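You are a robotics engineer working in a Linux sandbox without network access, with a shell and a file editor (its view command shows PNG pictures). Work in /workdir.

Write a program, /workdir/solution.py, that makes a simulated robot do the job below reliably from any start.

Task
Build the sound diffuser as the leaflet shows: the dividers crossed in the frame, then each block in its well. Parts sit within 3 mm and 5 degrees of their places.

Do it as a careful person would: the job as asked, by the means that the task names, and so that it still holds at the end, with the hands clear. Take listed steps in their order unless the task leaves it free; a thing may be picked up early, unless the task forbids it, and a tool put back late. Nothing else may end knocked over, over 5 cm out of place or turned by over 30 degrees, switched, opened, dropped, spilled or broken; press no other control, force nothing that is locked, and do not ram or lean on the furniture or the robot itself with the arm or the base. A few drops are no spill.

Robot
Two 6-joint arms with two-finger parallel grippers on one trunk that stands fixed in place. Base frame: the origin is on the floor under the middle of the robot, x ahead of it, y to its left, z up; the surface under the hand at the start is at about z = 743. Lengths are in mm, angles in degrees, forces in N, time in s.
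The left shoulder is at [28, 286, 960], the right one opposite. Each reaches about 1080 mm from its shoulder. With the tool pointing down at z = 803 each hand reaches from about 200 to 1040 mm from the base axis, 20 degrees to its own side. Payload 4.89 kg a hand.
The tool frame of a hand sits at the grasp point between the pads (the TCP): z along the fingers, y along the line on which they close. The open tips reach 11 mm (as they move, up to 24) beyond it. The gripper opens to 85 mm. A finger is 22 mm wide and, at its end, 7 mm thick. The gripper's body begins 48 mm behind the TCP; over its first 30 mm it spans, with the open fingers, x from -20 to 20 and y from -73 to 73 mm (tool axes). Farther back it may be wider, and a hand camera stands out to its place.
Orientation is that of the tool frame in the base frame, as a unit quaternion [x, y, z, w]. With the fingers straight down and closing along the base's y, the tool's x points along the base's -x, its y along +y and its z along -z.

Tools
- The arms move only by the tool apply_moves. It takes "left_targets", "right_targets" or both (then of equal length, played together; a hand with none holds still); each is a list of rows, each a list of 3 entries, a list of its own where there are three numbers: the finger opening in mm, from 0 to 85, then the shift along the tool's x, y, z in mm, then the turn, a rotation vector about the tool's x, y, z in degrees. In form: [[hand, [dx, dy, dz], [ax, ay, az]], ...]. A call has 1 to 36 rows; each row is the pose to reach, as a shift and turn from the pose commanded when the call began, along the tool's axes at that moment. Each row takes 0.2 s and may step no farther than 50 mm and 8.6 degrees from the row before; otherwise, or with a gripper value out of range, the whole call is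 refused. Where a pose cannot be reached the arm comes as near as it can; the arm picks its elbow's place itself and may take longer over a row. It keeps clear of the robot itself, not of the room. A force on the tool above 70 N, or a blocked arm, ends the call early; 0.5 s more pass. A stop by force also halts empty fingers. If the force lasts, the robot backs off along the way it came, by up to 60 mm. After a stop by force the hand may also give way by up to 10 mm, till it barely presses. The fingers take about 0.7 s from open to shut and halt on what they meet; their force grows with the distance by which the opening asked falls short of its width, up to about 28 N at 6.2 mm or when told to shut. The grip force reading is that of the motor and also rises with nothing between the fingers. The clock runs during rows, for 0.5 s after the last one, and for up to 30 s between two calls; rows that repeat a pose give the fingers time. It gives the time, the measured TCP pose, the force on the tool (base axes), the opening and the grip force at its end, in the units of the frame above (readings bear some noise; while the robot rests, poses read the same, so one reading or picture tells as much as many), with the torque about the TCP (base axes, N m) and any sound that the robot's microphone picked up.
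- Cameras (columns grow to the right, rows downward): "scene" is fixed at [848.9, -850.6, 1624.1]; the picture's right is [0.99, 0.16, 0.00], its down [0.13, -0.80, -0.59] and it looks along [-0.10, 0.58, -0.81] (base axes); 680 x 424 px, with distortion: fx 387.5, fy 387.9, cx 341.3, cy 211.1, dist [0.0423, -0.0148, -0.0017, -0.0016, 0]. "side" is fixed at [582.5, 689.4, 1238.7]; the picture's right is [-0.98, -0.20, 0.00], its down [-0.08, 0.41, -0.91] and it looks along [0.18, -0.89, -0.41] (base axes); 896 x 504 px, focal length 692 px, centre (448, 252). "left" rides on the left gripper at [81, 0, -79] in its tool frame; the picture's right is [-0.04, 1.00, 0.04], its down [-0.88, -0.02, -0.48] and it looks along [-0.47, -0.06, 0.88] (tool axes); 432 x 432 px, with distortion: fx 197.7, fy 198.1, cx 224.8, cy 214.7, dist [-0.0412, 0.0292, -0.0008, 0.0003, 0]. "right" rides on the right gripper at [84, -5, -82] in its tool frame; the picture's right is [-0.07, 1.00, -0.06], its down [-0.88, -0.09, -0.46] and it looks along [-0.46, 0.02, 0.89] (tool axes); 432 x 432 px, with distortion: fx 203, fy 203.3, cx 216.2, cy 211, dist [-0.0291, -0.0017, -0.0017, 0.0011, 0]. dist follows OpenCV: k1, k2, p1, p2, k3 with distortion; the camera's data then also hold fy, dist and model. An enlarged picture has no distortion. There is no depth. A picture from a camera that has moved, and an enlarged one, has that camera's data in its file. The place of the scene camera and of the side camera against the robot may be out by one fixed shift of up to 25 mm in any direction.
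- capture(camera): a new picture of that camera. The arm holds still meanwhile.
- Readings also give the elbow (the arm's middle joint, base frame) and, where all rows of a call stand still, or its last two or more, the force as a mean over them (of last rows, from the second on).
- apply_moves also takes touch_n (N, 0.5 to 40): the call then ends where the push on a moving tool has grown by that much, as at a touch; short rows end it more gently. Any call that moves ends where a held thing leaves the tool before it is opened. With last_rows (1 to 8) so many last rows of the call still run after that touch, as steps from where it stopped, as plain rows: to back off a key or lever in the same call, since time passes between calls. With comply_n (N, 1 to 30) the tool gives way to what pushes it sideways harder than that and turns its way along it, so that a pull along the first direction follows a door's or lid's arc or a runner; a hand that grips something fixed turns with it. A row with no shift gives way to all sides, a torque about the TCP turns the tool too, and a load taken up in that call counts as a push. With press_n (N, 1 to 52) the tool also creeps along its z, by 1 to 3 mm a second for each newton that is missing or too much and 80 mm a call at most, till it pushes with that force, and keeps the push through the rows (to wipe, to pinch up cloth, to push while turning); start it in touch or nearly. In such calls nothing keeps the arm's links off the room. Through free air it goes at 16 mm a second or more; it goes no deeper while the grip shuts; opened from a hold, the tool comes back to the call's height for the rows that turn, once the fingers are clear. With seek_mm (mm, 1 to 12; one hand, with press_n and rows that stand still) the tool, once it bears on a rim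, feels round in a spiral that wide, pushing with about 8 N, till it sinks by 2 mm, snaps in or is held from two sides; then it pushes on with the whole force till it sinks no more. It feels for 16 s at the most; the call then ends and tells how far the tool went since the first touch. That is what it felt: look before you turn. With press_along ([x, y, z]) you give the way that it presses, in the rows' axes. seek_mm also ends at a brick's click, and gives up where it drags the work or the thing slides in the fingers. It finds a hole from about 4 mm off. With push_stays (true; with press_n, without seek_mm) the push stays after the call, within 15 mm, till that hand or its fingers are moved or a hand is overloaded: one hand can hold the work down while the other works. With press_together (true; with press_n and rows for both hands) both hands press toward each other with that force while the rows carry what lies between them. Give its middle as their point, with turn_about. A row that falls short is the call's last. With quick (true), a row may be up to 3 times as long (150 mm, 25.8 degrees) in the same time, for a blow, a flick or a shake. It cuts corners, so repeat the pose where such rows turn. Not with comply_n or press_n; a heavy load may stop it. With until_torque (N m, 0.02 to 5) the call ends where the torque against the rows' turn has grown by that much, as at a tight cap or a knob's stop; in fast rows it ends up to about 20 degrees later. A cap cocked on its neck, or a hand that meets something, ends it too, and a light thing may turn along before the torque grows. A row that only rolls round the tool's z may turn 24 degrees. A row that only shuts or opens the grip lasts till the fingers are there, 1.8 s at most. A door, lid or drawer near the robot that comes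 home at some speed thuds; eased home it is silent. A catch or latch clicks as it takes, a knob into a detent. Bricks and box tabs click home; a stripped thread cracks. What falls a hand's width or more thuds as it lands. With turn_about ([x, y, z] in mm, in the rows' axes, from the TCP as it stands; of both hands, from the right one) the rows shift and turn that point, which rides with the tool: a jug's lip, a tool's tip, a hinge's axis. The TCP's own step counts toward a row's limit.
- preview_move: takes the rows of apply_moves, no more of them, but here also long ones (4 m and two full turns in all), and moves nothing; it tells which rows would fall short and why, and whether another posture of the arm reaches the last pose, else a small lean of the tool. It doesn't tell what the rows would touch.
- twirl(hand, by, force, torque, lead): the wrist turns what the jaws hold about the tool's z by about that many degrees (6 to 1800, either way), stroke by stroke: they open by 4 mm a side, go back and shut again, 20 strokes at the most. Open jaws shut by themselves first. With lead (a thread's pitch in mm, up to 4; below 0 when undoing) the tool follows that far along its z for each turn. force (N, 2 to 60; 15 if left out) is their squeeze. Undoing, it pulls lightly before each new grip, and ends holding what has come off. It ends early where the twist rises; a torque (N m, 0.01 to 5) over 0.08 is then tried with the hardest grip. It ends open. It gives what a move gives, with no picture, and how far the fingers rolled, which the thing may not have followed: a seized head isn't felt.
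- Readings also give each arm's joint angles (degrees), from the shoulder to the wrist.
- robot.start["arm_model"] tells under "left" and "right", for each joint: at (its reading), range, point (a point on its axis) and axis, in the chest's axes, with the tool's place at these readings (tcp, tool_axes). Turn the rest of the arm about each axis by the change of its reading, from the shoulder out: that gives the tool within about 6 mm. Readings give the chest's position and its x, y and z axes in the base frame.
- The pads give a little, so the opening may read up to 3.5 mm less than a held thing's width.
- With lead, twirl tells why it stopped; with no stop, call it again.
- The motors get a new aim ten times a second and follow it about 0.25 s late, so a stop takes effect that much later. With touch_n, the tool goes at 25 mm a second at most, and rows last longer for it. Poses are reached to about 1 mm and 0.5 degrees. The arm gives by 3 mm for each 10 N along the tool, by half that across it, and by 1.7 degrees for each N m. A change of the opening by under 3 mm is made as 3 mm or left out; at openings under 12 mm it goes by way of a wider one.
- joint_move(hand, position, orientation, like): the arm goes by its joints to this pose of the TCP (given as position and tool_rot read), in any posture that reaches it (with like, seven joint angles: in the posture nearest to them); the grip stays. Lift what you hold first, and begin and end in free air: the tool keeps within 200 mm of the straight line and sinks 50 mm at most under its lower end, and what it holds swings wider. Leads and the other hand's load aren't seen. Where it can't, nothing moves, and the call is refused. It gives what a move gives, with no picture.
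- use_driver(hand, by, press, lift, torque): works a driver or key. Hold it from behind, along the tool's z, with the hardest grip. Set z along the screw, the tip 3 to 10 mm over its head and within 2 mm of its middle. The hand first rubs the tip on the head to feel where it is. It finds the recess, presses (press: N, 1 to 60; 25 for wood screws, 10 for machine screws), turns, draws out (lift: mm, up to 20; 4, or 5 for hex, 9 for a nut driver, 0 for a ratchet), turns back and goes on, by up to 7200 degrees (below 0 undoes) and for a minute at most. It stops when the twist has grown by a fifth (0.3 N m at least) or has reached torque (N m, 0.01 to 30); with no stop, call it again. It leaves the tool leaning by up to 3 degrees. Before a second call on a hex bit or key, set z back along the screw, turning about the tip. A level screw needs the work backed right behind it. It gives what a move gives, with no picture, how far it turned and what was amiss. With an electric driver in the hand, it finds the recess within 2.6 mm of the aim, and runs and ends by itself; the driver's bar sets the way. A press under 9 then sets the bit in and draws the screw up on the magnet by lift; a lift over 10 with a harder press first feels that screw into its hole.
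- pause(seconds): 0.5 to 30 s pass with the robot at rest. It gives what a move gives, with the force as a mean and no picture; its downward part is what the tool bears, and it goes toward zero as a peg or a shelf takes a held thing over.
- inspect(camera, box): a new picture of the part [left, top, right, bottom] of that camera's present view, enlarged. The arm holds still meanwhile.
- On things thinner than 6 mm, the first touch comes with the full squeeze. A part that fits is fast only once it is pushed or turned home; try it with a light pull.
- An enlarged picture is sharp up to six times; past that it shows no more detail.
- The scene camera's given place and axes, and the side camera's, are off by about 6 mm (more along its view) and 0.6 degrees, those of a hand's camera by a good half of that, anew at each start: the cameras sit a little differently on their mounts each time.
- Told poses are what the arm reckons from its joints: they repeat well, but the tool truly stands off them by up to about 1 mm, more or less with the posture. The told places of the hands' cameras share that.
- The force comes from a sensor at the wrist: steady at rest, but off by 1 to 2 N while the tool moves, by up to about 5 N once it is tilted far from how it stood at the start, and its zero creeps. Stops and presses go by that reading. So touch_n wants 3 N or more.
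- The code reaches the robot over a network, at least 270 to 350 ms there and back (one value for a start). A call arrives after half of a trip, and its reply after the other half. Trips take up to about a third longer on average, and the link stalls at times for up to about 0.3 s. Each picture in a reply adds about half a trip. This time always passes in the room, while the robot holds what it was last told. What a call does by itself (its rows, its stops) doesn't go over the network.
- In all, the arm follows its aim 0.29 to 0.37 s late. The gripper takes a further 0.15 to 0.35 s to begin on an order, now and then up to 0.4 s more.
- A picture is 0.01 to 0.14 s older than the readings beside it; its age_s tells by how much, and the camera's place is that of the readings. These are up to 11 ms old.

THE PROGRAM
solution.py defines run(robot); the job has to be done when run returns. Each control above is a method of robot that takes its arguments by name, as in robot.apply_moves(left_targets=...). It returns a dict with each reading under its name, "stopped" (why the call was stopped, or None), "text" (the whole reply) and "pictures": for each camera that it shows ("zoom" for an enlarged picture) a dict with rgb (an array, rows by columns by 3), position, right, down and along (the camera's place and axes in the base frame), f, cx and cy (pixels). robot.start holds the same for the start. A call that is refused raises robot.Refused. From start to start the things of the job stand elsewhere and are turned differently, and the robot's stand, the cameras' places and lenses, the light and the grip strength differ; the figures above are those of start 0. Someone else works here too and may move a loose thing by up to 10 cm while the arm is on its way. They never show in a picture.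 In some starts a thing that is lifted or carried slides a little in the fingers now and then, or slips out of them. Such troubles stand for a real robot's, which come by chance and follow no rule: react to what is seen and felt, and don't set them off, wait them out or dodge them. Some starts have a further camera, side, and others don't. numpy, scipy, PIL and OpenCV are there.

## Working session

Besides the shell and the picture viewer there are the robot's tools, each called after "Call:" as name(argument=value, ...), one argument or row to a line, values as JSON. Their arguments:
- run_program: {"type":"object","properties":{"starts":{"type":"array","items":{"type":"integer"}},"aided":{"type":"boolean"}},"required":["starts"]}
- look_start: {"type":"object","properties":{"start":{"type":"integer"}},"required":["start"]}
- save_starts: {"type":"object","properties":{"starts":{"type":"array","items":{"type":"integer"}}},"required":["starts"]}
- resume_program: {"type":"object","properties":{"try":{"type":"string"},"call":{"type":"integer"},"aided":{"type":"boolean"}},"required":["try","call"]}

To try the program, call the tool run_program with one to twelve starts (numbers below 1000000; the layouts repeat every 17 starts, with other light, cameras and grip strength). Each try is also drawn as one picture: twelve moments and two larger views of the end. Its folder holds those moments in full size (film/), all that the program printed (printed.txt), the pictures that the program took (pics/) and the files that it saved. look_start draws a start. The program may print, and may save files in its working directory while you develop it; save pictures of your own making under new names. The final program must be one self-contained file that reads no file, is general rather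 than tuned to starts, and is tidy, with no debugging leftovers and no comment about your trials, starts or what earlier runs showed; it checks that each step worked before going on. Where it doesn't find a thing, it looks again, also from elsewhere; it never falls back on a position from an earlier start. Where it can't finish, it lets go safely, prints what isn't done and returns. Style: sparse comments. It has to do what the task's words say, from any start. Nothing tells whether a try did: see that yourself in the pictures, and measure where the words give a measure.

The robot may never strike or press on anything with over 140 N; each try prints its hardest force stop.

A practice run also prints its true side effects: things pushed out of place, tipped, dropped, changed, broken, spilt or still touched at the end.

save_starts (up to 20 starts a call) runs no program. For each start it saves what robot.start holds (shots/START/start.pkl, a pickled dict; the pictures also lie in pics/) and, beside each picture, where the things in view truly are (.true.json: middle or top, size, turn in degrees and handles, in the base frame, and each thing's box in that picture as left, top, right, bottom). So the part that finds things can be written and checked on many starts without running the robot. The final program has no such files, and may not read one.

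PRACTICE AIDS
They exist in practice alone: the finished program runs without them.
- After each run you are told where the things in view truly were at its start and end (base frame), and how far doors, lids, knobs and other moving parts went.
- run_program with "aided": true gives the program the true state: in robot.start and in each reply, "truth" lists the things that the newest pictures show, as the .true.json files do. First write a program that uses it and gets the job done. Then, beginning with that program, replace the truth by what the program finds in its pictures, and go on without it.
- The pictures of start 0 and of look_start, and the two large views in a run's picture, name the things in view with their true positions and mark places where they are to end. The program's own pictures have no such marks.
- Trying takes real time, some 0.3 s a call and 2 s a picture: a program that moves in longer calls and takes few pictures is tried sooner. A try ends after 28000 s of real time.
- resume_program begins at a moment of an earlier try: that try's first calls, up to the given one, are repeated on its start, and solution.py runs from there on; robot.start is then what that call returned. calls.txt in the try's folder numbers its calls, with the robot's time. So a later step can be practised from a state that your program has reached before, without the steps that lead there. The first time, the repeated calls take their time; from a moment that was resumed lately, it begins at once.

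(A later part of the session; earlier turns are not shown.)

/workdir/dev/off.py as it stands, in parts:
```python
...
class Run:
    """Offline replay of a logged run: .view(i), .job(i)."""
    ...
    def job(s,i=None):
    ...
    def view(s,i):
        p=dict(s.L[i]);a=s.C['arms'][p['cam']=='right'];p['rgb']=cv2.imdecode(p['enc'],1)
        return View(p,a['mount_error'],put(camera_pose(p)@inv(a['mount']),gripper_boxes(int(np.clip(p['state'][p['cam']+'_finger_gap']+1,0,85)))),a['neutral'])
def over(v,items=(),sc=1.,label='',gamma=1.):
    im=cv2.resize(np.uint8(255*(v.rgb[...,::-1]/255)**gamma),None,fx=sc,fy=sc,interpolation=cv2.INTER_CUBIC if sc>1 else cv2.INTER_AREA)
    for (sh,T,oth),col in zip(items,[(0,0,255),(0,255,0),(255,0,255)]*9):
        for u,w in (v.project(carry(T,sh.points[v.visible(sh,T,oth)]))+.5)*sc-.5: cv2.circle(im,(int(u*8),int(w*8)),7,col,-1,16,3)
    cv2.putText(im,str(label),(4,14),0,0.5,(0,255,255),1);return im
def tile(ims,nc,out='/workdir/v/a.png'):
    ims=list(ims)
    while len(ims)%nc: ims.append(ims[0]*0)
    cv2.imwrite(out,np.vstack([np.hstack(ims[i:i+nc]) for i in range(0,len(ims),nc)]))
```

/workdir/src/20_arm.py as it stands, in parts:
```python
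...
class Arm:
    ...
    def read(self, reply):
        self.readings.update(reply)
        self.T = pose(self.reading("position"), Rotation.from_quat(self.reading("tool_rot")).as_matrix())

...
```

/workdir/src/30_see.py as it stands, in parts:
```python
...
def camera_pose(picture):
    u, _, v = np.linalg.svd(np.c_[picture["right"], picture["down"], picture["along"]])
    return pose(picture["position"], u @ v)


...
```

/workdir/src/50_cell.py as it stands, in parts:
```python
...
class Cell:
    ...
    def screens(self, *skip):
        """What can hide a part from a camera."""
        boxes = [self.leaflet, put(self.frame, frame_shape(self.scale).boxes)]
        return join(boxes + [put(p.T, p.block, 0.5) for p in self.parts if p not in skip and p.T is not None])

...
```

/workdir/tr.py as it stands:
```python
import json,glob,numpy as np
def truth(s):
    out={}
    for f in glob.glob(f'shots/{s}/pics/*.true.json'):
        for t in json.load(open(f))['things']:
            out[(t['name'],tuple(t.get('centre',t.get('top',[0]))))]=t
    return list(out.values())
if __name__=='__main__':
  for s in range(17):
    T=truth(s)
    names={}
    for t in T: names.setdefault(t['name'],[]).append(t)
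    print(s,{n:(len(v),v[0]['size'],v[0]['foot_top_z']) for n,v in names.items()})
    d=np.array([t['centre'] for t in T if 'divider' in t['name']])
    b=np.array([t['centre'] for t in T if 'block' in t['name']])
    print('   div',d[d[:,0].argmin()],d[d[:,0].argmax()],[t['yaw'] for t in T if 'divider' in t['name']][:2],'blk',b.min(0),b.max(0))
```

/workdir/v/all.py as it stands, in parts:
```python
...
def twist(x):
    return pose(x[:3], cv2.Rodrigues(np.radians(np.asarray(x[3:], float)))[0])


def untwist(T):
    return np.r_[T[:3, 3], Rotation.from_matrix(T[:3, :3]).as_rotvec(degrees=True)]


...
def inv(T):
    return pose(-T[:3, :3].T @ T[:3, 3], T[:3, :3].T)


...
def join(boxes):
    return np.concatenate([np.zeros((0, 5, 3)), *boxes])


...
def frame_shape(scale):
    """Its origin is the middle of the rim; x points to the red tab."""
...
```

Call:
run_program(
  starts=[1,2,3,5,0,16],
  aided=true,
)

```text
start 1: the program ran to its end; ended at 116 s after 54 calls; force stops 0; side effects: none; picture: runs/010_start1/film.png
truly, at the start (base frame, mm): upper divider middle [736.0, 327.0, 756.0], turned -91.0 degrees; upper divider middle [786.0, 319.0, 756.0], turned -93.0 degrees; upper divider middle [824.0, 309.0, 756.0], turned -93.0 degrees; lower divider middle [862.0, 315.0, 756.0], turned -93.0 degrees; lower divider middle [900.0, 314.0, 756.0], turned -93.0 degrees; lower divider middle [921.0, 307.0, 756.0], turned -93.0 degrees; short block middle [853.0, -177.0, 760.0], turned -27.0 degrees; short block middle [873.0, -106.0, 760.0], turned 161.0 degrees; short block middle [807.0, -334.0, 760.0], turned -53.0 degrees; short block middle [668.0, -115.0, 760.0], turned -5.0 degrees; medium block middle [741.0, -423.0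, 772.0], turned -28.0 degrees; medium block middle [932.0, -328.0, 772.0], turned 44.0 degrees; medium block middle [646.0, -360.0, 772.0], turned 36.0 degrees; medium block middle [749.0, -199.0, 772.0], turned 116.0 degrees; tall block middle [580.0, -97.0, 784.0], turned 43.0 degrees; tall block middle [1087.0, -343.0, 784.0], turned -26.0 degrees
truly, at the end (base frame, mm): upper divider middle [736.0, 327.0, 756.0], turned -91.0 degrees; upper divider middle [786.0, 319.0, 756.0], turned -93.0 degrees; upper divider middle [824.0, 309.0, 756.0], turned -93.0 degrees; lower divider middle [862.0, 315.0, 756.0], turned -93.0 degrees; lower divider middle [900.0, 314.0, 756.0], turned -93.0 degrees; lower divider middle [921.0, 307.0, 756.0], turned -93.0 degrees; short block middle [853.0, -177.0, 760.0], turned -27.0 degrees; short block middle [873.0, -106.0, 760.0], turned 161.0 degrees; short block middle [807.0, -334.0, 760.0], turned -53.0 degrees; short block middle [668.0, -115.0, 760.0], turned -5.0 degrees; medium block middle [741.0, -423.0, 772.0], turned -28.0 degrees; medium block middle [932.0, -328.0, 772.0], turned 44.0 degrees; medium block middle [646.0, -360.0, 772.0], turned 36.0 degrees; medium block middle [749.0, -199.0, 772.0], turned 116.0 degrees; tall block middle [580.0, -97.0, 784.0], turned 43.0 degrees; tall block middle [1087.0, -343.0, 784.0], turned -26.0 degrees
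the right arm has no free way
cpu 23 seated 0

start 2: the program ran to its end; ended at 830 s after 539 calls; force stops 0; side effects: none; picture: runs/010_start2/film.png
truly, at the start (base frame, mm): upper divider middle [801.0, 157.0, 760.0], turned -105.0 degrees; upper divider middle [920.0, 143.0, 760.0], turned 75.0 degrees; upper divider middle [843.0, 158.0, 760.0], turned 75.0 degrees; lower divider middle [881.0, 148.0, 760.0], turned -105.0 degrees; lower divider middle [958.0, 128.0, 760.0], turned -105.0 degrees; lower divider middle [996.0, 118.0, 760.0], turned -105.0 degrees; short block middle [567.0, -162.0, 764.0], turned -148.0 degrees; short block middle [605.0, -508.0, 764.0], turned 46.0 degrees; short block middle [668.0, -421.0, 764.0], turned -69.0 degrees; short block middle [1014.0, -480.0, 764.0], turned 62.0 degrees; medium block middle [563.0, -370.0, 777.0], turned -23.0 degrees; medium block middle [830.0, -454.0, 777.0], turned -40.0 degrees; medium block middle [844.0, -608.0, 777.0], turned -180.0 degrees; medium block middle [693.0, -63.0, 777.0], turned -46.0 degrees; tall block middle [841.0, -277.0, 790.0], turned -7.0 degrees; tall block middle [546.0, -254.0, 790.0], turned -105.0 degrees
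truly, at the end (base frame, mm): upper divider middle [827.0, -117.0, 763.0], turned -15.0 degrees; upper divider middle [814.0, -166.0, 763.0], turned 165.0 degrees; upper divider middle [840.0, -67.0, 763.0], turned -15.0 degrees; lower divider middle [777.0, -104.0, 763.0], turned -105.0 degrees; lower divider middle [827.0, -117.0, 763.0], turned -105.0 degrees; lower divider middle [876.0, -130.0, 763.0], turned -105.0 degrees; short block middle [832.0, -197.0, 774.0], turned -104.0 degrees; short block middle [907.0, -111.0, 774.0], turned 75.0 degrees; short block middle [821.0, -36.0, 774.0], turned -105.0 degrees; short block middle [746.0, -121.0, 774.0], turned 76.0 degrees; medium block middle [759.0, -72.0, 787.0], turned 75.0 degrees; medium block middle [795.0, -135.0, 787.0], turned -15.0 degrees; medium block middle [881.0, -210.0, 787.0], turned 165.0 degrees; medium block middle [870.0, -49.0, 787.0], turned -105.0 degrees; tall block middle [845.0, -148.0, 800.0], turned -15.0 degrees; tall block middle [808.0, -85.0, 800.0], turned -105.0 degrees
cpu 46 seated 18

start 3: the program ran to its end; ended at 592 s after 364 calls; force stops 0; side effects: df upper2 is still touched; picture: runs/010_start3/film.png
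truly, at the start (base frame, mm): upper divider middle [755.0, 51.0, 760.0], turned -104.0 degrees; upper divider middle [782.0, 55.0, 760.0], turned -104.0 degrees; upper divider middle [822.0, 44.0, 760.0], turned -104.0 degrees; lower divider middle [857.0, 17.0, 760.0], turned -104.0 degrees; lower divider middle [902.0, 31.0, 760.0], turned -104.0 degrees; lower divider middle [941.0, 14.0, 760.0], turned -104.0 degrees; short block middle [454.0, -347.0, 765.0], turned 28.0 degrees; short block middle [779.0, -453.0, 765.0], turned -1.0 degrees; short block middle [592.0, -385.0, 765.0], turned -146.0 degrees; short block middle [574.0, -506.0, 765.0], turned -79.0 degrees; medium block middle [876.0, -699.0, 778.0], turned 93.0 degrees; medium block middle [908.0, -408.0, 778.0], turned -135.0 degrees; medium block middle [767.0, -683.0, 778.0], turned 113.0 degrees; medium block middle [679.0, -401.0, 778.0], turned 162.0 degrees; tall block middle [945.0, -623.0, 792.0], turned 18.0 degrees; tall block middle [558.0, -176.0, 792.0], turned 144.0 degrees
truly, at the end (base frame, mm): upper divider middle [770.0, -221.0, 764.0], turned 166.0 degrees; upper divider middle [757.0, -273.0, 764.0], turned 166.0 degrees; upper divider middle [783.0, -170.0, 807.0], turned 166.0 degrees; lower divider middle [821.0, -234.0, 764.0], turned -104.0 degrees; lower divider middle [770.0, -221.0, 764.0], turned -104.0 degrees; lower divider middle [718.0, -208.0, 764.0], turned -104.0 degrees; short block middle [454.0, -347.0, 765.0], turned 28.0 degrees; short block middle [779.0, -453.0, 765.0], turned -1.0 degrees; short block middle [592.0, -385.0, 765.0], turned -146.0 degrees; short block middle [574.0, -506.0, 765.0], turned -79.0 degrees; medium block middle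 [876.0, -699.0, 778.0], turned 93.0 degrees; medium block middle [908.0, -408.0, 778.0], turned -135.0 degrees; medium block middle [767.0, -683.0, 778.0], turned 113.0 degrees; medium block middle [679.0, -401.0, 778.0], turned 162.0 degrees; tall block middle [945.0, -623.0, 792.0], turned 18.0 degrees; tall block middle [558.0, -176.0, 792.0], turned 144.0 degrees
a upper part does not go into its place
cpu 34 seated 5

start 5: the program ran to its end; ended at 54 s after 28 calls; force stops 0; side effects: none; picture: runs/010_start5/film.png
truly, at the start (base frame, mm): upper divider middle [618.0, 451.0, 767.0], turned -80.0 degrees; upper divider middle [672.0, 471.0, 767.0], turned -78.0 degrees; upper divider middle [711.0, 473.0, 767.0], turned -78.0 degrees; lower divider middle [750.0, 476.0, 767.0], turned -78.0 degrees; lower divider middle [786.0, 490.0, 767.0], turned -78.0 degrees; lower divider middle [835.0, 499.0, 767.0], turned -78.0 degrees; short block middle [983.0, -161.0, 771.0], turned 80.0 degrees; short block middle [931.0, 66.0, 771.0], turned 140.0 degrees; short block middle [782.0, -234.0, 771.0], turned -105.0 degrees; short block middle [873.0, -36.0, 771.0], turned 64.0 degrees; medium block middle [757.0, 18.0, 784.0], turned -164.0 degrees; medium block middle [875.0, -246.0, 784.0], turned 86.0 degrees; medium block middle [886.0, -112.0, 784.0], turned -165.0 degrees; medium block middle [532.0, 22.0, 784.0], turned 172.0 degrees; tall block middle [1052.0, 38.0, 796.0], turned -31.0 degrees; tall block middle [540.0, 162.0, 796.0], turned 62.0 degrees
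truly, at the end (base frame, mm): upper divider middle [618.0, 451.0, 767.0], turned -80.0 degrees; upper divider middle [672.0, 471.0, 767.0], turned -78.0 degrees; upper divider middle [711.0, 473.0, 767.0], turned -78.0 degrees; lower divider middle [750.0, 476.0, 767.0], turned -78.0 degrees; lower divider middle [786.0, 490.0, 767.0], turned -78.0 degrees; lower divider middle [835.0, 499.0, 767.0], turned -78.0 degrees; short block middle [983.0, -161.0, 771.0], turned 80.0 degrees; short block middle [931.0, 66.0, 771.0], turned 140.0 degrees; short block middle [782.0, -234.0, 771.0], turned -105.0 degrees; short block middle [873.0, -36.0, 771.0], turned 64.0 degrees; medium block middle [757.0, 18.0, 784.0], turned -164.0 degrees; medium block middle [875.0, -246.0, 784.0], turned 86.0 degrees; medium block middle [886.0, -112.0, 784.0], turned -165.0 degrees; medium block middle [532.0, 22.0, 784.0], turned 172.0 degrees; tall block middle [1052.0, 38.0, 796.0], turned -31.0 degrees; tall block middle [540.0, 162.0, 796.0], turned 62.0 degrees
the right arm has no free way
cpu 5 seated 0

start 0: the program ran to its end; ended at 985 s after 617 calls; force stops 0; side effects: none; picture: runs/010_start0/film.png
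truly, at the start (base frame, mm): upper divider middle [841.0, 109.0, 765.0], turned -105.0 degrees; upper divider middle [997.0, 68.0, 765.0], turned 75.0 degrees; upper divider middle [958.0, 78.0, 765.0], turned -105.0 degrees; lower divider middle [919.0, 89.0, 765.0], turned -105.0 degrees; lower divider middle [880.0, 99.0, 765.0], turned 75.0 degrees; lower divider middle [1036.0, 58.0, 765.0], turned -105.0 degrees; short block middle [729.0, -502.0, 769.0], turned 31.0 degrees; short block middle [675.0, -154.0, 769.0], turned 152.0 degrees; short block middle [599.0, -218.0, 769.0], turned 130.0 degrees; short block middle [944.0, -588.0, 769.0], turned 171.0 degrees; medium block middle [639.0, -619.0, 783.0], turned 64.0 degrees; medium block middle [957.0, -349.0, 783.0], turned -20.0 degrees; medium block middle [710.0, -409.0, 783.0], turned -68.0 degrees; medium block middle [826.0, -641.0, 783.0], turned 176.0 degrees; tall block middle [569.0, -310.0, 796.0], turned -65.0 degrees; tall block middle [666.0, -467.0, 796.0], turned -115.0 degrees
truly, at the end (base frame, mm): upper divider middle [864.0, -176.0, 768.0], turned 165.0 degrees; upper divider middle [877.0, -125.0, 768.0], turned 165.0 degrees; upper divider middle [851.0, -226.0, 768.0], turned 165.0 degrees; lower divider middle [864.0, -176.0, 768.0], turned -105.0 degrees; lower divider middle [915.0, -189.0, 768.0], turned 75.0 degrees; lower divider middle [814.0, -163.0, 768.0], turned -105.0 degrees; short block middle [782.0, -180.0, 779.0], turned 75.0 degrees; short block middle [859.0, -93.0, 779.0], turned 165.0 degrees; short block middle [869.0, -257.0, 779.0], turned 75.0 degrees; short block middle [946.0, -170.0, 779.0], turned 165.0 degrees; medium block middle [832.0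, -194.0, 792.0], turned 75.0 degrees; medium block middle [909.0, -107.0, 792.0], turned -105.0 degrees; medium block middle [919.0, -271.0, 792.0], turned -105.0 degrees; medium block middle [795.0, -130.0, 792.0], turned 165.0 degrees; tall block middle [882.0, -207.0, 806.0], turned -15.0 degrees; tall block middle [846.0, -144.0, 806.0], turned -105.0 degrees
cpu 49 seated 18

start 16: the program ran to its end; ended at 52 s after 27 calls; force stops 0; side effects: none; picture: runs/010_start16/film.png
truly, at the start (base frame, mm): upper divider middle [788.0, 257.0, 759.0], turned -103.0 degrees; upper divider middle [815.0, 259.0, 759.0], turned -103.0 degrees; upper divider middle [841.0, 238.0, 759.0], turned -105.0 degrees; lower divider middle [887.0, 226.0, 759.0], turned -102.0 degrees; lower divider middle [946.0, 221.0, 759.0], turned -103.0 degrees; lower divider middle [985.0, 212.0, 759.0], turned -103.0 degrees; short block middle [607.0, -6.0, 763.0], turned -47.0 degrees; short block middle [722.0, -311.0, 763.0], turned 81.0 degrees; short block middle [604.0, -395.0, 763.0], turned -75.0 degrees; short block middle [642.0, -500.0, 763.0], turned 83.0 degrees; medium block middle [730.0, -428.0, 777.0], turned -129.0 degrees; medium block middle [719.0, -172.0, 777.0], turned -125.0 degrees; medium block middle [557.0, -303.0, 777.0], turned 163.0 degrees; medium block middle [673.0, 66.0, 777.0], turned 28.0 degrees; tall block middle [940.0, -161.0, 790.0], turned -67.0 degrees; tall block middle [814.0, -215.0, 790.0], turned -148.0 degrees
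truly, at the end (base frame, mm): upper divider middle [788.0, 257.0, 759.0], turned -103.0 degrees; upper divider middle [815.0, 259.0, 759.0], turned -103.0 degrees; upper divider middle [841.0, 238.0, 759.0], turned -105.0 degrees; lower divider middle [887.0, 226.0, 759.0], turned -102.0 degrees; lower divider middle [946.0, 221.0, 759.0], turned -103.0 degrees; lower divider middle [985.0, 212.0, 759.0], turned -103.0 degrees; short block middle [607.0, -6.0, 763.0], turned -47.0 degrees; short block middle [722.0, -311.0, 763.0], turned 81.0 degrees; short block middle [604.0, -395.0, 763.0], turned -75.0 degrees; short block middle [642.0, -500.0, 763.0], turned 83.0 degrees; medium block middle [730.0, -428.0, 777.0], turned -129.0 degrees; medium block middle [719.0, -172.0, 777.0], turned -125.0 degrees; medium block middle [557.0, -303.0, 777.0], turned 163.0 degrees; medium block middle [673.0, 66.0, 777.0], turned 28.0 degrees; tall block middle [940.0, -161.0, 790.0], turned -67.0 degrees; tall block middle [814.0, -215.0, 790.0], turned -148.0 degrees
the right arm has no free way
cpu 5 seated 0
```

```bash
cd /workdir && grep -hE "far off|!!|gather|TROUBLE|BLOCK|reloc|plan" runs/010_start{1,2,3,5,0,16}/notes.txt | cut -c1-150 | grep -v "changed by as much" | head -40; echo; grep -B22 -A8 -m1 BLOCKED runs/010_start3/notes.txt | cut -c1-130; echo; grep -A5 -E "pick.*lean -?[1-9]" runs/010_start{0,2}/notes.txt -h | cut -c1-150; grep -hE "take" runs/010_start{0,2}/notes.txt
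```

```text
 101.0 c52 p20 plan [  69.5 -164.     0. ] 83.5 tsm..mtsst.mm.st
 101.0 c52 p20 gather u0.95 u0.97 u0.87 l0.84 l0.90 l0.84 u0.53 s0.76 s0.83 s0.69 s0.75 s0.39 s0.29 m0.86 m0.83 m0.84 m0.81 m0.52 t0.88 t0.93 t0.85 t0
 101.0 c52 p20 TROUBLE the right arm has no free way
 108.3 c53 p20 plan [  65.5 -152.     0. ] 80.5 tsm..mtsst.mm.st
 108.3 c53 p20 gather u0.91 u0.90 u0.80 l0.88 l0.83 l0.89 l0.54 u0.52 s0.75 s0.78 s0.76 s0.81 s0.27 m0.67 m0.80 m0.77 m0.80 t0.85 t0.78 t0.80 t0.76 t0
 112.8 c53 p20 plan [ 63.5 -39.    0. ] 79.0 tsm..mtsst.mm.st
 112.8 c53 p20 gather u0.98 u0.94 u0.98 l0.91 l0.87 l0.82 u0.54 s0.77 s0.75 s0.80 s0.81 m0.95 m0.73 m0.77 m0.84 m0.42 t0.88 t0.77 t0.84 t0.85
 286.6 c161 p78  BLOCKED 0 2.52
 318.0 c183 p92  BLOCKED 1 2.56
 458.5 c273 p142  BLOCKED 0 2.58
 490.5 c295 p156  BLOCKED 1 2.71
 521.9 c317 p170  BLOCKED 2 2.59
 553.8 c339 p184  BLOCKED 3 2.54
 586.3 c361 p198  BLOCKED 4 2.51
 590.3 c362 p198 TROUBLE a upper part does not go into its place
  52.2 c26 p9 TROUBLE the right arm has no free way
 112.2 c53 p20 plan [  70.5 -162.5    0. ] 85.0 tsm..mtsst.mm.st
 112.2 c53 p20 gather u0.97 u0.95 u0.93 l0.91 l0.90 l0.84 u0.48 u0.51 s0.84 s0.68 s0.79 s0.79 s0.45 s0.48 m0.84 m0.88 m0.87 m0.81 t0.82 t0.84 t0.86 t0
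 313.8 c172 p81  BLOCKED 0 2.63
 449.8 c259 p128  BLOCKED 0 16.2
 479.8 c281 p142  BLOCKED 1 17.41
  50.3 c25 p9 TROUBLE the right arm has no free way

 258.6 c142 p66  frame left 0.99 [ 0.34 -0.63  1.2  -0.02  0.    0.06]
 258.6 c143 p67  hold2 0.88 [ 0.04 -0.1  -0.63 -0.02  0.19  0.04] gap 5.3
 262.0 c145 p68  frame right 0.97 [ 0.23 -0.35  0.77 -0.01 -0.01 -0.05]
 262.0 c146 p69  frame left 0.98 [ 0.2  -0.75  1.24 -0.04  0.01  0.03]
 262.0 c147 p70  hold2 0.92 [-0.03  0.01  0.17 -0.03  0.    0.01] gap 5.3
 262.0 c147 p70   off [-0.09  0.06 36.73 -0.03  0.16  0.07] [-0.9  0.1 -0.3]
 266.6 c149 p71  frame left 0.99 [ 0.22 -0.65  1.22 -0.03  0.    0.04]
 266.6 c150 p72  hold2 0.89 [ 0.01 -0.02 -0.31 -0.02  0.1  -0.01] gap 5.3
 266.6 c150 p72   off [-0.21  0.11 28.09  0.01  0.26  0.1 ] [ 0.2 -0.6  0.2]
 271.4 c151 p72   !! {'stopped': "stopped in row 14 (right hand): the force on the tool changed by as much as was asked; the comma
 271.4 c152 p73  frame left 0.99 [ 0.28 -0.61  1.31 -0.03 -0.01  0.06]
 271.4 c153 p74  hold2 0.79 [ 0.04 -0.02 -0.38  0.01 -0.13 -0.01] gap 5.3
 271.4 c153 p74   off [-0.12  0.22  2.49 -0.   -0.06  0.1 ] [ 0.4 -0.9 -0.1]
 271.4 c153 p74  sunk 0 0 True left 2.6
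 279.1 c156 p75  frame left 0.99 [ 0.23 -0.6   1.22 -0.03 -0.    0.05]
 279.1 c157 p76  hold2 0.79 [ 0.03 -0.01 -0.29  0.02  0.02 -0.01] gap 5.3
 279.1 c157 p76   off [-0.08 -0.    2.5  -0.04 -0.05  0.11] [-1.9 -1.3  5.9]
 279.1 c157 p76  sunk 0 1 False left 2.6
 286.6 c160 p77  frame left 0.99 [ 0.21 -0.6   1.26 -0.03 -0.    0.04]
 286.6 c161 p78  hold2 0.81 [ 0.    0.03 -0.05 -0.04  0.15 -0.01] gap 5.3
 286.6 c161 p78   off [ 0.67  0.24  2.44  0.11 -0.04  0.1 ] [ 1.9 -1.1  5.7]
 286.6 c161 p78  sunk 0 2 False left 2.5
 286.6 c161 p78  BLOCKED 0 2.52
 290.6 c163 p79  frame right 0.99 [ 0.32 -0.23  0.89 -0.   -0.   -0.03]
 290.6 c164 p80  frame left 0.98 [ 0.23 -0.7   1.12 -0.02  0.01  0.03]
 290.6 c165 p81  hold2 0.88 [-0.08  0.01  0.36  0.   -0.09  0.02] gap 5.3
 294.0 c167 p82  frame right 0.97 [ 0.34 -0.14  0.69 -0.   -0.   -0.05]
 294.0 c168 p83  frame left 0.98 [ 0.21 -0.67  1.15 -0.03  0.01  0.03]
 294.0 c169 p84  hold2 0.91 [ 0.03  0.01 -0.   -0.01  0.01  0.01] gap 5.3
 294.0 c169 p84   off [ 0.47  0.2  36.74 -0.01  0.07  0.08] [-0.2 -0.7 -0.2]
 298.6 c171 p85  frame left 0.99 [ 0.26 -0.63  1.24 -0.03  0.    0.04]

 203.2 c107 p49 pick lower right [1036.63   58.29  764.59] share 0.87 moved [-1.13  0.28  0.95 -0.   -0.    0.02] lean -12 cost 127.0
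 208.6 c109 p49  down None [ 0.17 -0.09 -0.69 -0.04 -0.09 -0.12] [ 1.5 -0.3  0.4] [  7.5  84.4   0.   16.6 128.6  57.6 -64. ]
 212.1 c111 p49  shut 5.7 26.1 [-3.24  0.13  2.04] [0.16 0.37 0.13] [-1.59  1.12 -0.62 -0.46 -0.18  0.22]
 215.1 c112 p49  lifted None 5.3 [ 1.3 -0.2 -0.1] [-0.02  0.15  0.09]
 215.1 c113 p50  hold1 1.00 [-1.12  0.17  1.85  0.11  0.34  0.04] gap 5.3
 219.6 c115 p51  hold1 1.00 [-0.12  0.21  0.11 -0.08 -0.23  0.05] gap 5.3
--
 346.4 c195 p96 pick upper right [958.11  79.05 765.7 ] share 0.97 moved [-0.57 -0.28  1.5  -0.    0.   -0.12] lean -3 cost 59.0
 351.4 c197 p96  down None [-0.17  0.3   0.2   0.24  0.04 -0.48] [ 0.7 -0.8  1. ] [ 14.2  82.3   0.   14.3 114.9  65.6 -58.3]
 355.2 c199 p96  shut 5.3 25.4 [ 0.85 -0.18  0.97] [-0.07  0.22  0.08] [-0.23  0.26 -0.11  0.21  0.14 -0.31]
 358.1 c200 p96  lifted None 5.3 [ 0.5 -0.8  0.3] [0.03 0.07 0.02]
 358.1 c201 p97  hold1 0.97 [0.84 0.06 3.31 0.09 1.54 0.11] gap 5.3
 363.0 c203 p98  frame right 0.98 [ 0.05 -0.26 -0.16 -0.01  0.01 -0.04]
--
 165.0 c82 p35 pick lower left [958.02 127.96 760.2 ] share 0.89 moved [-0.45  0.27  0.2  -0.   -0.    0.07] lean -6 cost 58.0
 170.2 c84 p35  down None [-0.39 -0.   -0.24  0.15  0.1   0.04] [ 0.5 -0.8  0.7] [  5.3  77.5   0.   17.7  99.5  79.3 -99.4]
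 173.7 c86 p35  shut 5.2 26.5 [-1.01 -0.24  0.7 ] [0.14 0.12 0.  ] [-0.39 -0.31 -0.37  0.24  0.17  0.03]
 176.7 c87 p35  lifted None 5.2 [ 0.4 -0.2 -0.4] [ 0.03  0.02 -0.03]
 176.7 c88 p36  hold1 1.00 [-0.2   0.06 -0.44  0.03 -0.71 -0.02] gap 5.2
 180.3 c90 p37  frame left 0.97 [-0.54 -0.49  0.39  0.02 -0.    0.01]
--
 203.2 c108 p49 pick lower left [996.39 118.02 760.22] share 0.92 moved [-0.61  0.03  0.04 -0.   -0.    0.06] lean -15 cost 118.0
 208.3 c110 p49  down None [ 0.05  0.14  0.04  0.   -0.06  0.16] [ 0.3 -0.9  0.7] [   2.1   79.9    0.    15.7  108.1   76.9 -102.6]
 211.8 c112 p49  shut 5.6 26.5 [-3.25 -0.39  1.81] [ 0.23  0.26 -0.02] [-0.35 -0.92 -0.92  0.47  0.09 -0.28]
 214.7 c113 p49  lifted None 5.2 [ 0.2 -0.8 -0.2] [ 0.12  0.   -0.01]
 214.7 c114 p50  hold1 0.96 [ 0.08  0.06 -0.45  0.06  1.28 -0.01] gap 5.2
 219.2 c116 p51  hold1 1.00 [-0.6  -0.01 -1.57  0.02 -1.49 -0.02] gap 5.2
 223.7 c117 p52  taker sees 0.96 [-1.9  -0.19  0.23 -0.06  0.1   0.06]
 228.8 c119 p52  taken None 5.3 [ 2.2 -0.2  0.5] [-0.08 -0.02  0.09  0.09  0.12  0.06]
 406.1 c231 p113  taker sees 0.89 [ 1.3  -0.13 -0.17 -0.14  0.05  0.09]
 411.2 c233 p113  taken None 5.3 [ 0.8 -0.6 -0.1] [-0.32 -0.14 -0.29 -0.1   0.06 -0.01]
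 223.3 c118 p52  taker sees 0.89 [ 0.68 -1.18 -0.12  0.03 -0.12  0.02]
 228.3 c120 p52  taken None 5.2 [-0.8 -0.2  1. ] [-0.06  0.24  0.29  0.1   0.09 -0.04]
```

```bash
cd /workdir && grep -h placed runs/010_start3/notes.txt | cut -c1-100;  grep -B14 -A1 "BLOCKED 0 16" runs/010_start0/notes.txt | grep -v frame| cut -c1-110; cat > dev/t2.py <<'E'
exec(open('/workdir/dev/off.py').read())
r=Run(sys.argv[1]);ims=[]
for a in sys.argv[2:]:
    i=int(a);c=r.job(min(i+1,len(r.L)-1));v=r.view(i)
    ims.append(over(v,[],1.45,i))
tile(ims,2)
E
python3 dev/t2.py 010_start3 69 70 75 76
```

```text
 162.9 c79 p34  placed 0.89 [-0.15 -0.19  0.14 -0.4   0.08  0.16]
 200.3 c105 p48  placed 0.93 [-0.28 -0.44  0.06 -0.21  0.04 -0.07]
 238.0 c131 p62  placed 0.92 [-0.11 -0.25 -0.01 -0.06  0.04  0.06]
 355.4 c209 p108  placed 0.92 [0.39 0.54 0.24 1.22 0.   0.09]
 409.8 c243 p126  placed 0.91 [-0.32 -0.11  0.19  1.27 -0.11 -0.01]
 435.0 c251 p124  hold2 0.94 [ 0.05 -0.02 -0.57 -0.09  0.23 -0.03] gap 5.3
 435.0 c251 p124   off [ 0.03  0.72 16.16 -0.29  0.07 -0.09] [1.1 0.2 1.3]
 435.0 c251 p124  sunk 0 0 True left 16.3
 442.4 c253 p124   !! {'stopped': "stopped in row 4 (left hand): the force on the tool changed by as much as w
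 442.4 c255 p126  hold2 0.90 [ 0.17  0.03 -0.19 -0.06  0.08  0.01] gap 5.3
 442.4 c255 p126   off [ 0.28  0.71 15.79 -0.16  0.14 -0.01] [1.  0.5 1.2]
 442.4 c255 p126  sunk 0 1 True left 16.0
 449.8 c257 p126   !! {'stopped': "stopped in row 4 (left hand): the force on the tool changed by as much as w
 449.8 c259 p128  hold2 0.89 [ 0.02  0.02  0.03 -0.05 -0.13  0.02] gap 5.3
 449.8 c259 p128   off [-0.03  0.64 15.71 -0.19  0.26 -0.01] [0.3 0.8 2.3]
 449.8 c259 p128  sunk 0 2 True left 16.2
 449.8 c259 p128  BLOCKED 0 16.2
```

View /workdir/v/a.png

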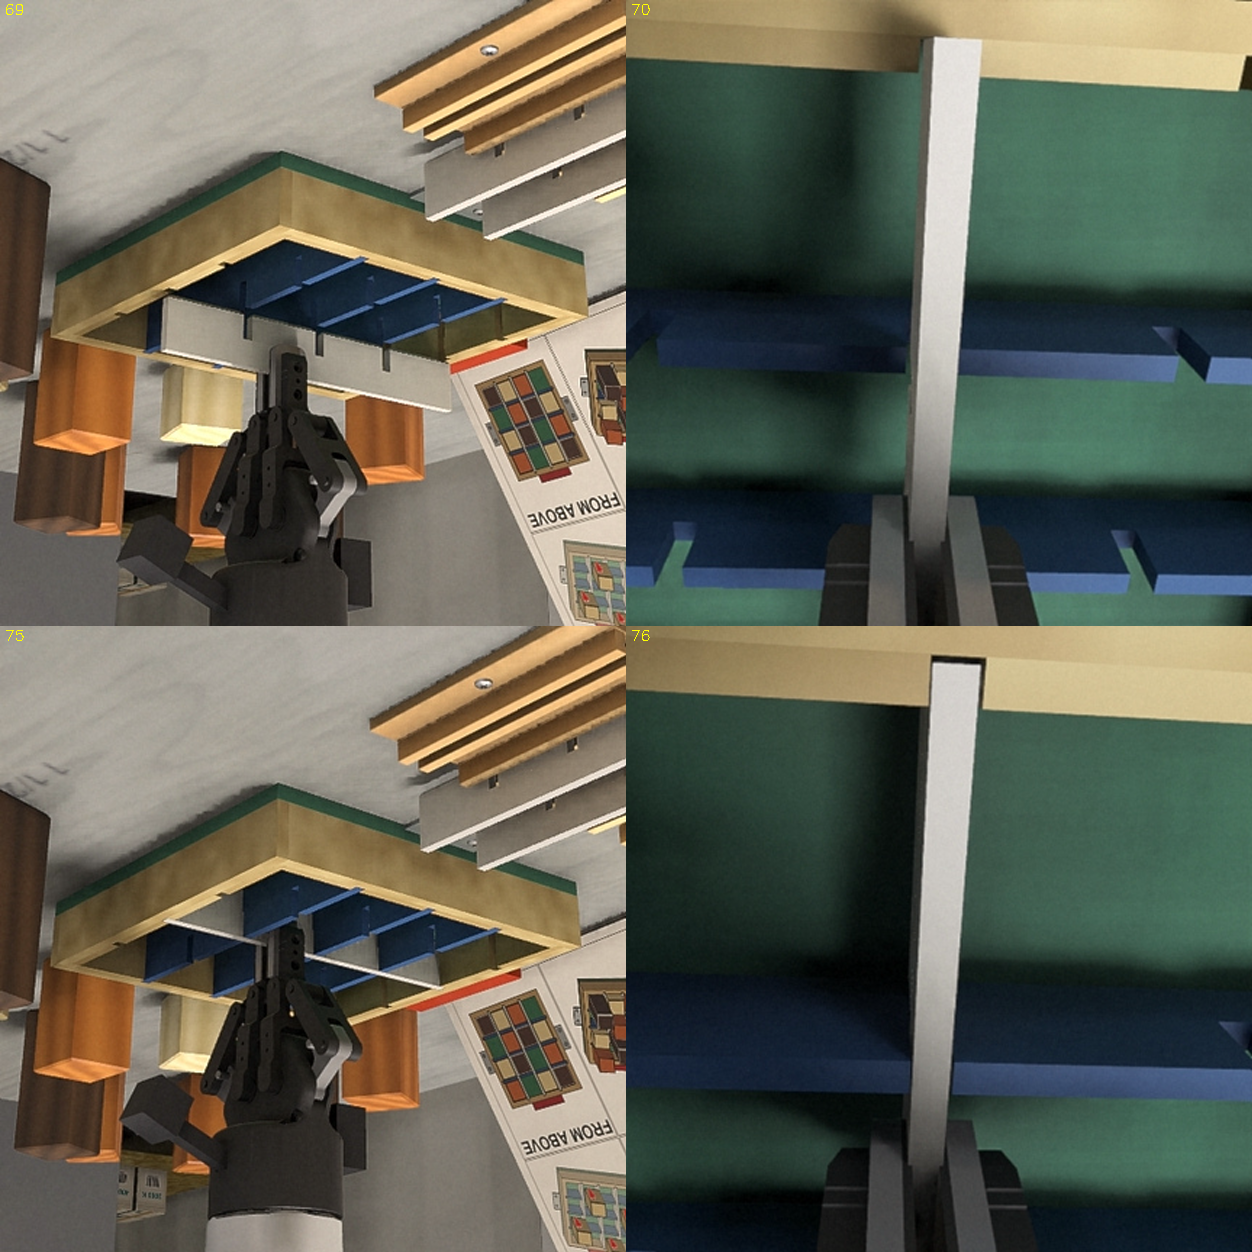

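```bash
cd /workdir && cat > dev/t3.py <<'E'
exec(open('/workdir/dev/off.py').read())
r=Run('010_start3');ims=[]
for i in (69,75):
    c=r.job(i+2);a=c.arms[1];a.T=camera_pose(r.L[i+1])@inv(a.mount);v=r.view(i);p=a.part
    T=a.T@a.hold
    v.T=c.frame@twist([0.23,-0.35,0.77,0,0,-0.05])@inv(twist([0.2,-0.7,1.24,-0.04,0,0.03]))@inv(c.frame)@v.T
    im=over(v,[(p.shape,T,c.screens(p)),(frame_shape(c.scale),c.frame,join([]))],5,i);ims.append(im[880:1500,400:1700])
    print(untwist(inv(c.frame)@a.T),untwist(inv(c.frame)@T))
tile(ims,1)
E
python3 dev/t3.py
```

```text
[ -26.1    -0.05   43.81    0.08 -179.74    0.23] [ 0.14 -0.29 21.32 -0.04  0.15  0.02]
[ -26.09   -0.09    8.5     0.09 -179.94    0.21] [  0.15  -0.36 -12.92  -0.04  -0.06   0.05]
```

View /workdir/v/a.png

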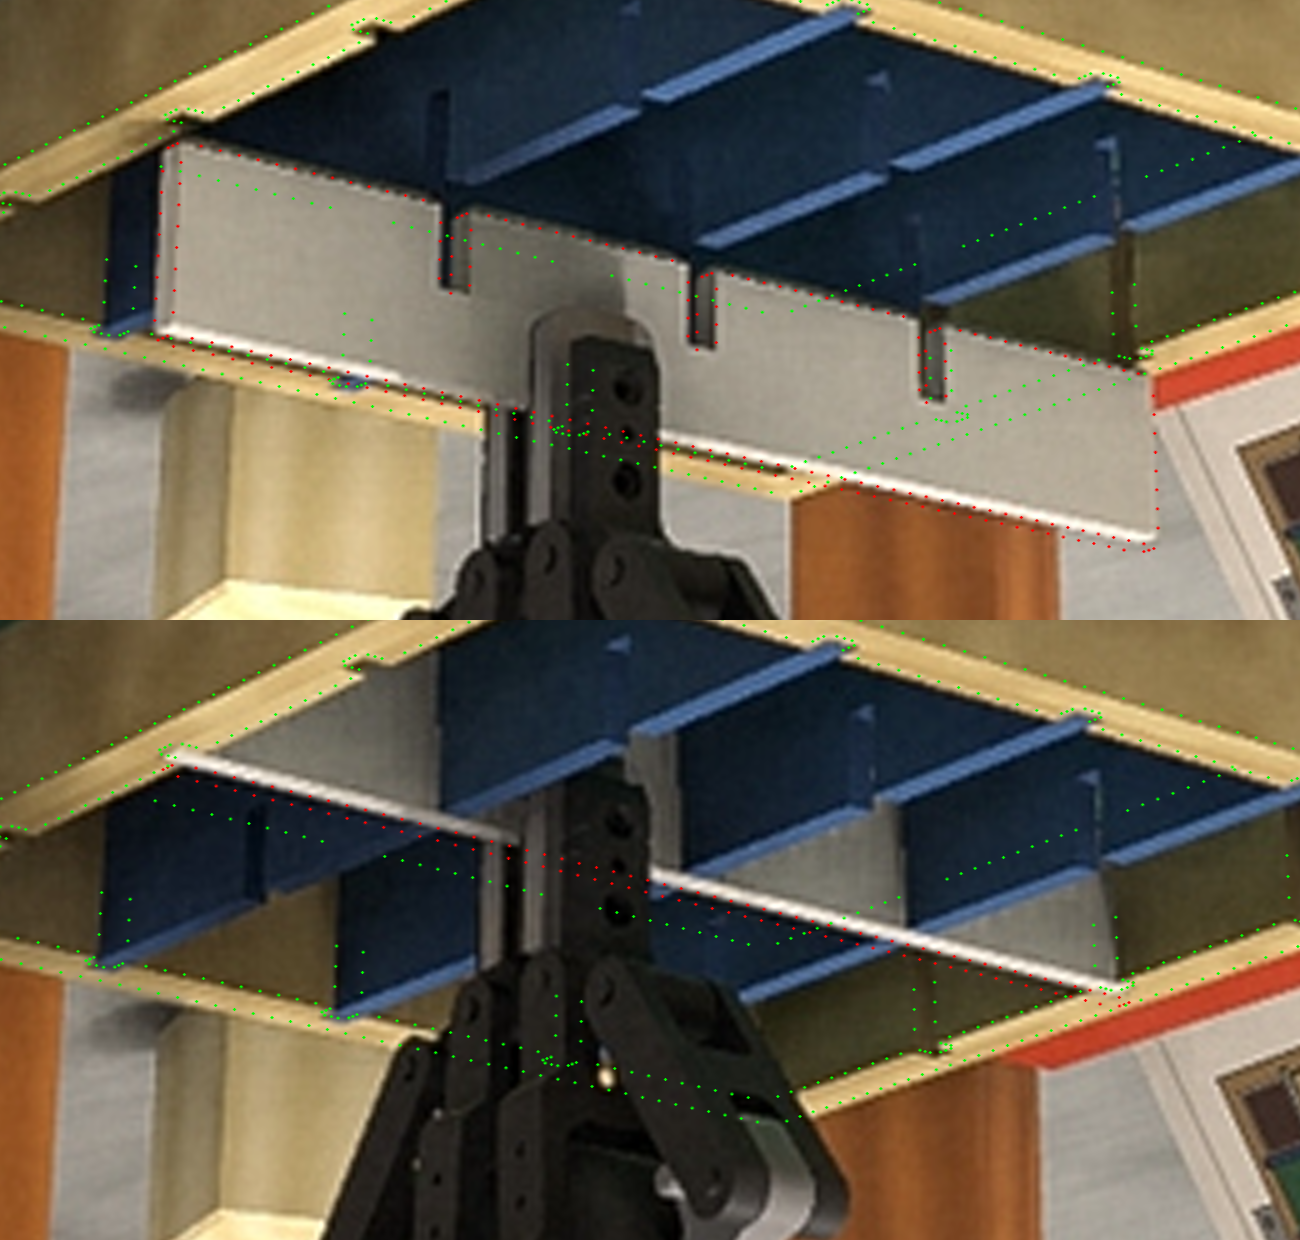

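```bash
cd /workdir && grep -h placed runs/010_start0/notes.txt | head -6| cut -c1-100; grep -h placed runs/010_start2/notes.txt | head -6| cut -c1-100; awk '$1>420 && $1<510' runs/010_start0/notes.txt | grep -E "off|frame left" | cut -c1-110;python3 dev/t2.py 010_start0 124 126 127 132
```

```text
 162.1 c79 p34  placed 0.95 [ 0.35  0.25  0.19 -0.17  0.02  0.06]
 198.7 c105 p48  placed 0.92 [ 0.01  0.15  0.1   0.05  0.03 -0.12]
 257.8 c141 p65  placed 0.94 [-0.46 -0.27  0.23 -0.26 -0.03  0.08]
 340.6 c193 p95  placed 0.92 [ 0.36  0.17 -0.08 -0.22 -0.04  0.1 ]
 380.6 c219 p109  placed 0.93 [ 0.65  0.25  0.08 -0.11 -0.03  0.19]
 508.4 c303 p156  placed 1.00 [ 0.31  0.15  0.3  -0.08 -0.09 -0.02]
 160.5 c80 p34  placed 0.93 [ 0.28 -0.26 -0.5  -1.14  0.36 -0.18]
 196.7 c106 p48  placed 0.95 [-0.33 -0.09 -0.94 -1.47  0.23  0.13]
 255.1 c142 p65  placed 0.94 [ 0.2  -0.06  0.19  0.09  0.05 -0.02]
 296.6 c169 p79  placed 0.90 [ 0.24 -0.22 -0.72 -0.35 -0.17 -0.03]
 333.1 c195 p93  placed 0.87 [-0.37  0.   -0.98  0.66  0.08  0.03]
 376.4 c225 p109  placed 0.91 [ 0.4  -0.24 -0.46 -0.69 -0.2   0.14]
 423.1 c239 p115  frame left 1.00 [-0.08  0.1  -0.05  0.01  0.   -0.01]
 426.8 c243 p118  frame left 0.99 [-0.    0.16 -0.06  0.01  0.    0.01]
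 426.8 c245 p120   off [ 0.04  1.17 36.79 -0.09  0.15 -0.32] [0.8 0.3 0.5]
 431.3 c248 p122   off [-0.13  0.68 28.17 -0.24  0.27 -0.12] [0.9 0.2 0.6]
 435.0 c251 p124   off [ 0.03  0.72 16.16 -0.29  0.07 -0.09] [1.1 0.2 1.3]
 442.4 c255 p126   off [ 0.28  0.71 15.79 -0.16  0.14 -0.01] [1.  0.5 1.2]
 449.8 c259 p128   off [-0.03  0.64 15.71 -0.19  0.26 -0.01] [0.3 0.8 2.3]
 453.4 c261 p129  frame left 0.98 [ 0.03  0.14  0.34  0.01 -0.   -0.01]
 456.7 c265 p132  frame left 0.97 [0.09 0.04 0.06 0.01 0.   0.01]
 456.7 c267 p134   off [-0.07  1.01 38.45  0.02  0.03 -0.59] [0.6 0.2 0.5]
 461.4 c270 p136   off [-0.17  0.54 28.32 -0.02  0.2  -0.06] [1.  0.1 0.4]
 465.0 c273 p138   off [-0.38  0.56 16.05 -0.07  0.44 -0.03] [ 0.7 -0.1  1.6]
 472.4 c277 p140   off [-0.41  0.19 15.9   0.07  0.83 -0.  ] [ 0.6 -0.2  1.6]
 479.8 c281 p142   off [ 0.03  0.46 16.11  0.16  0.7  -0.01] [0.9 0.2 1.2]
 483.3 c283 p143  frame left 1.00 [-0.25  0.15 -0.07  0.01  0.    0.01]
 486.6 c287 p146  frame left 0.99 [ 0.11  0.44  0.12  0.01 -0.    0.01]
 486.6 c289 p148   off [ 0.29  0.49 38.41  0.32  0.21  0.02] [0.5 0.3 0.3]
 491.1 c292 p150   off [ 0.35  0.98 28.96  0.34  0.3  -0.  ] [ 0.7 -0.2  0.8]
 494.7 c295 p152   off [ 0.17  0.64 16.19 -0.12  0.12  0.02] [0.8 0.3 2.1]
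 503.2 c299 p154   off [ 0.01  0.1   0.62 -0.19  0.05 -0.02] [1.2 0.  3.2]
```

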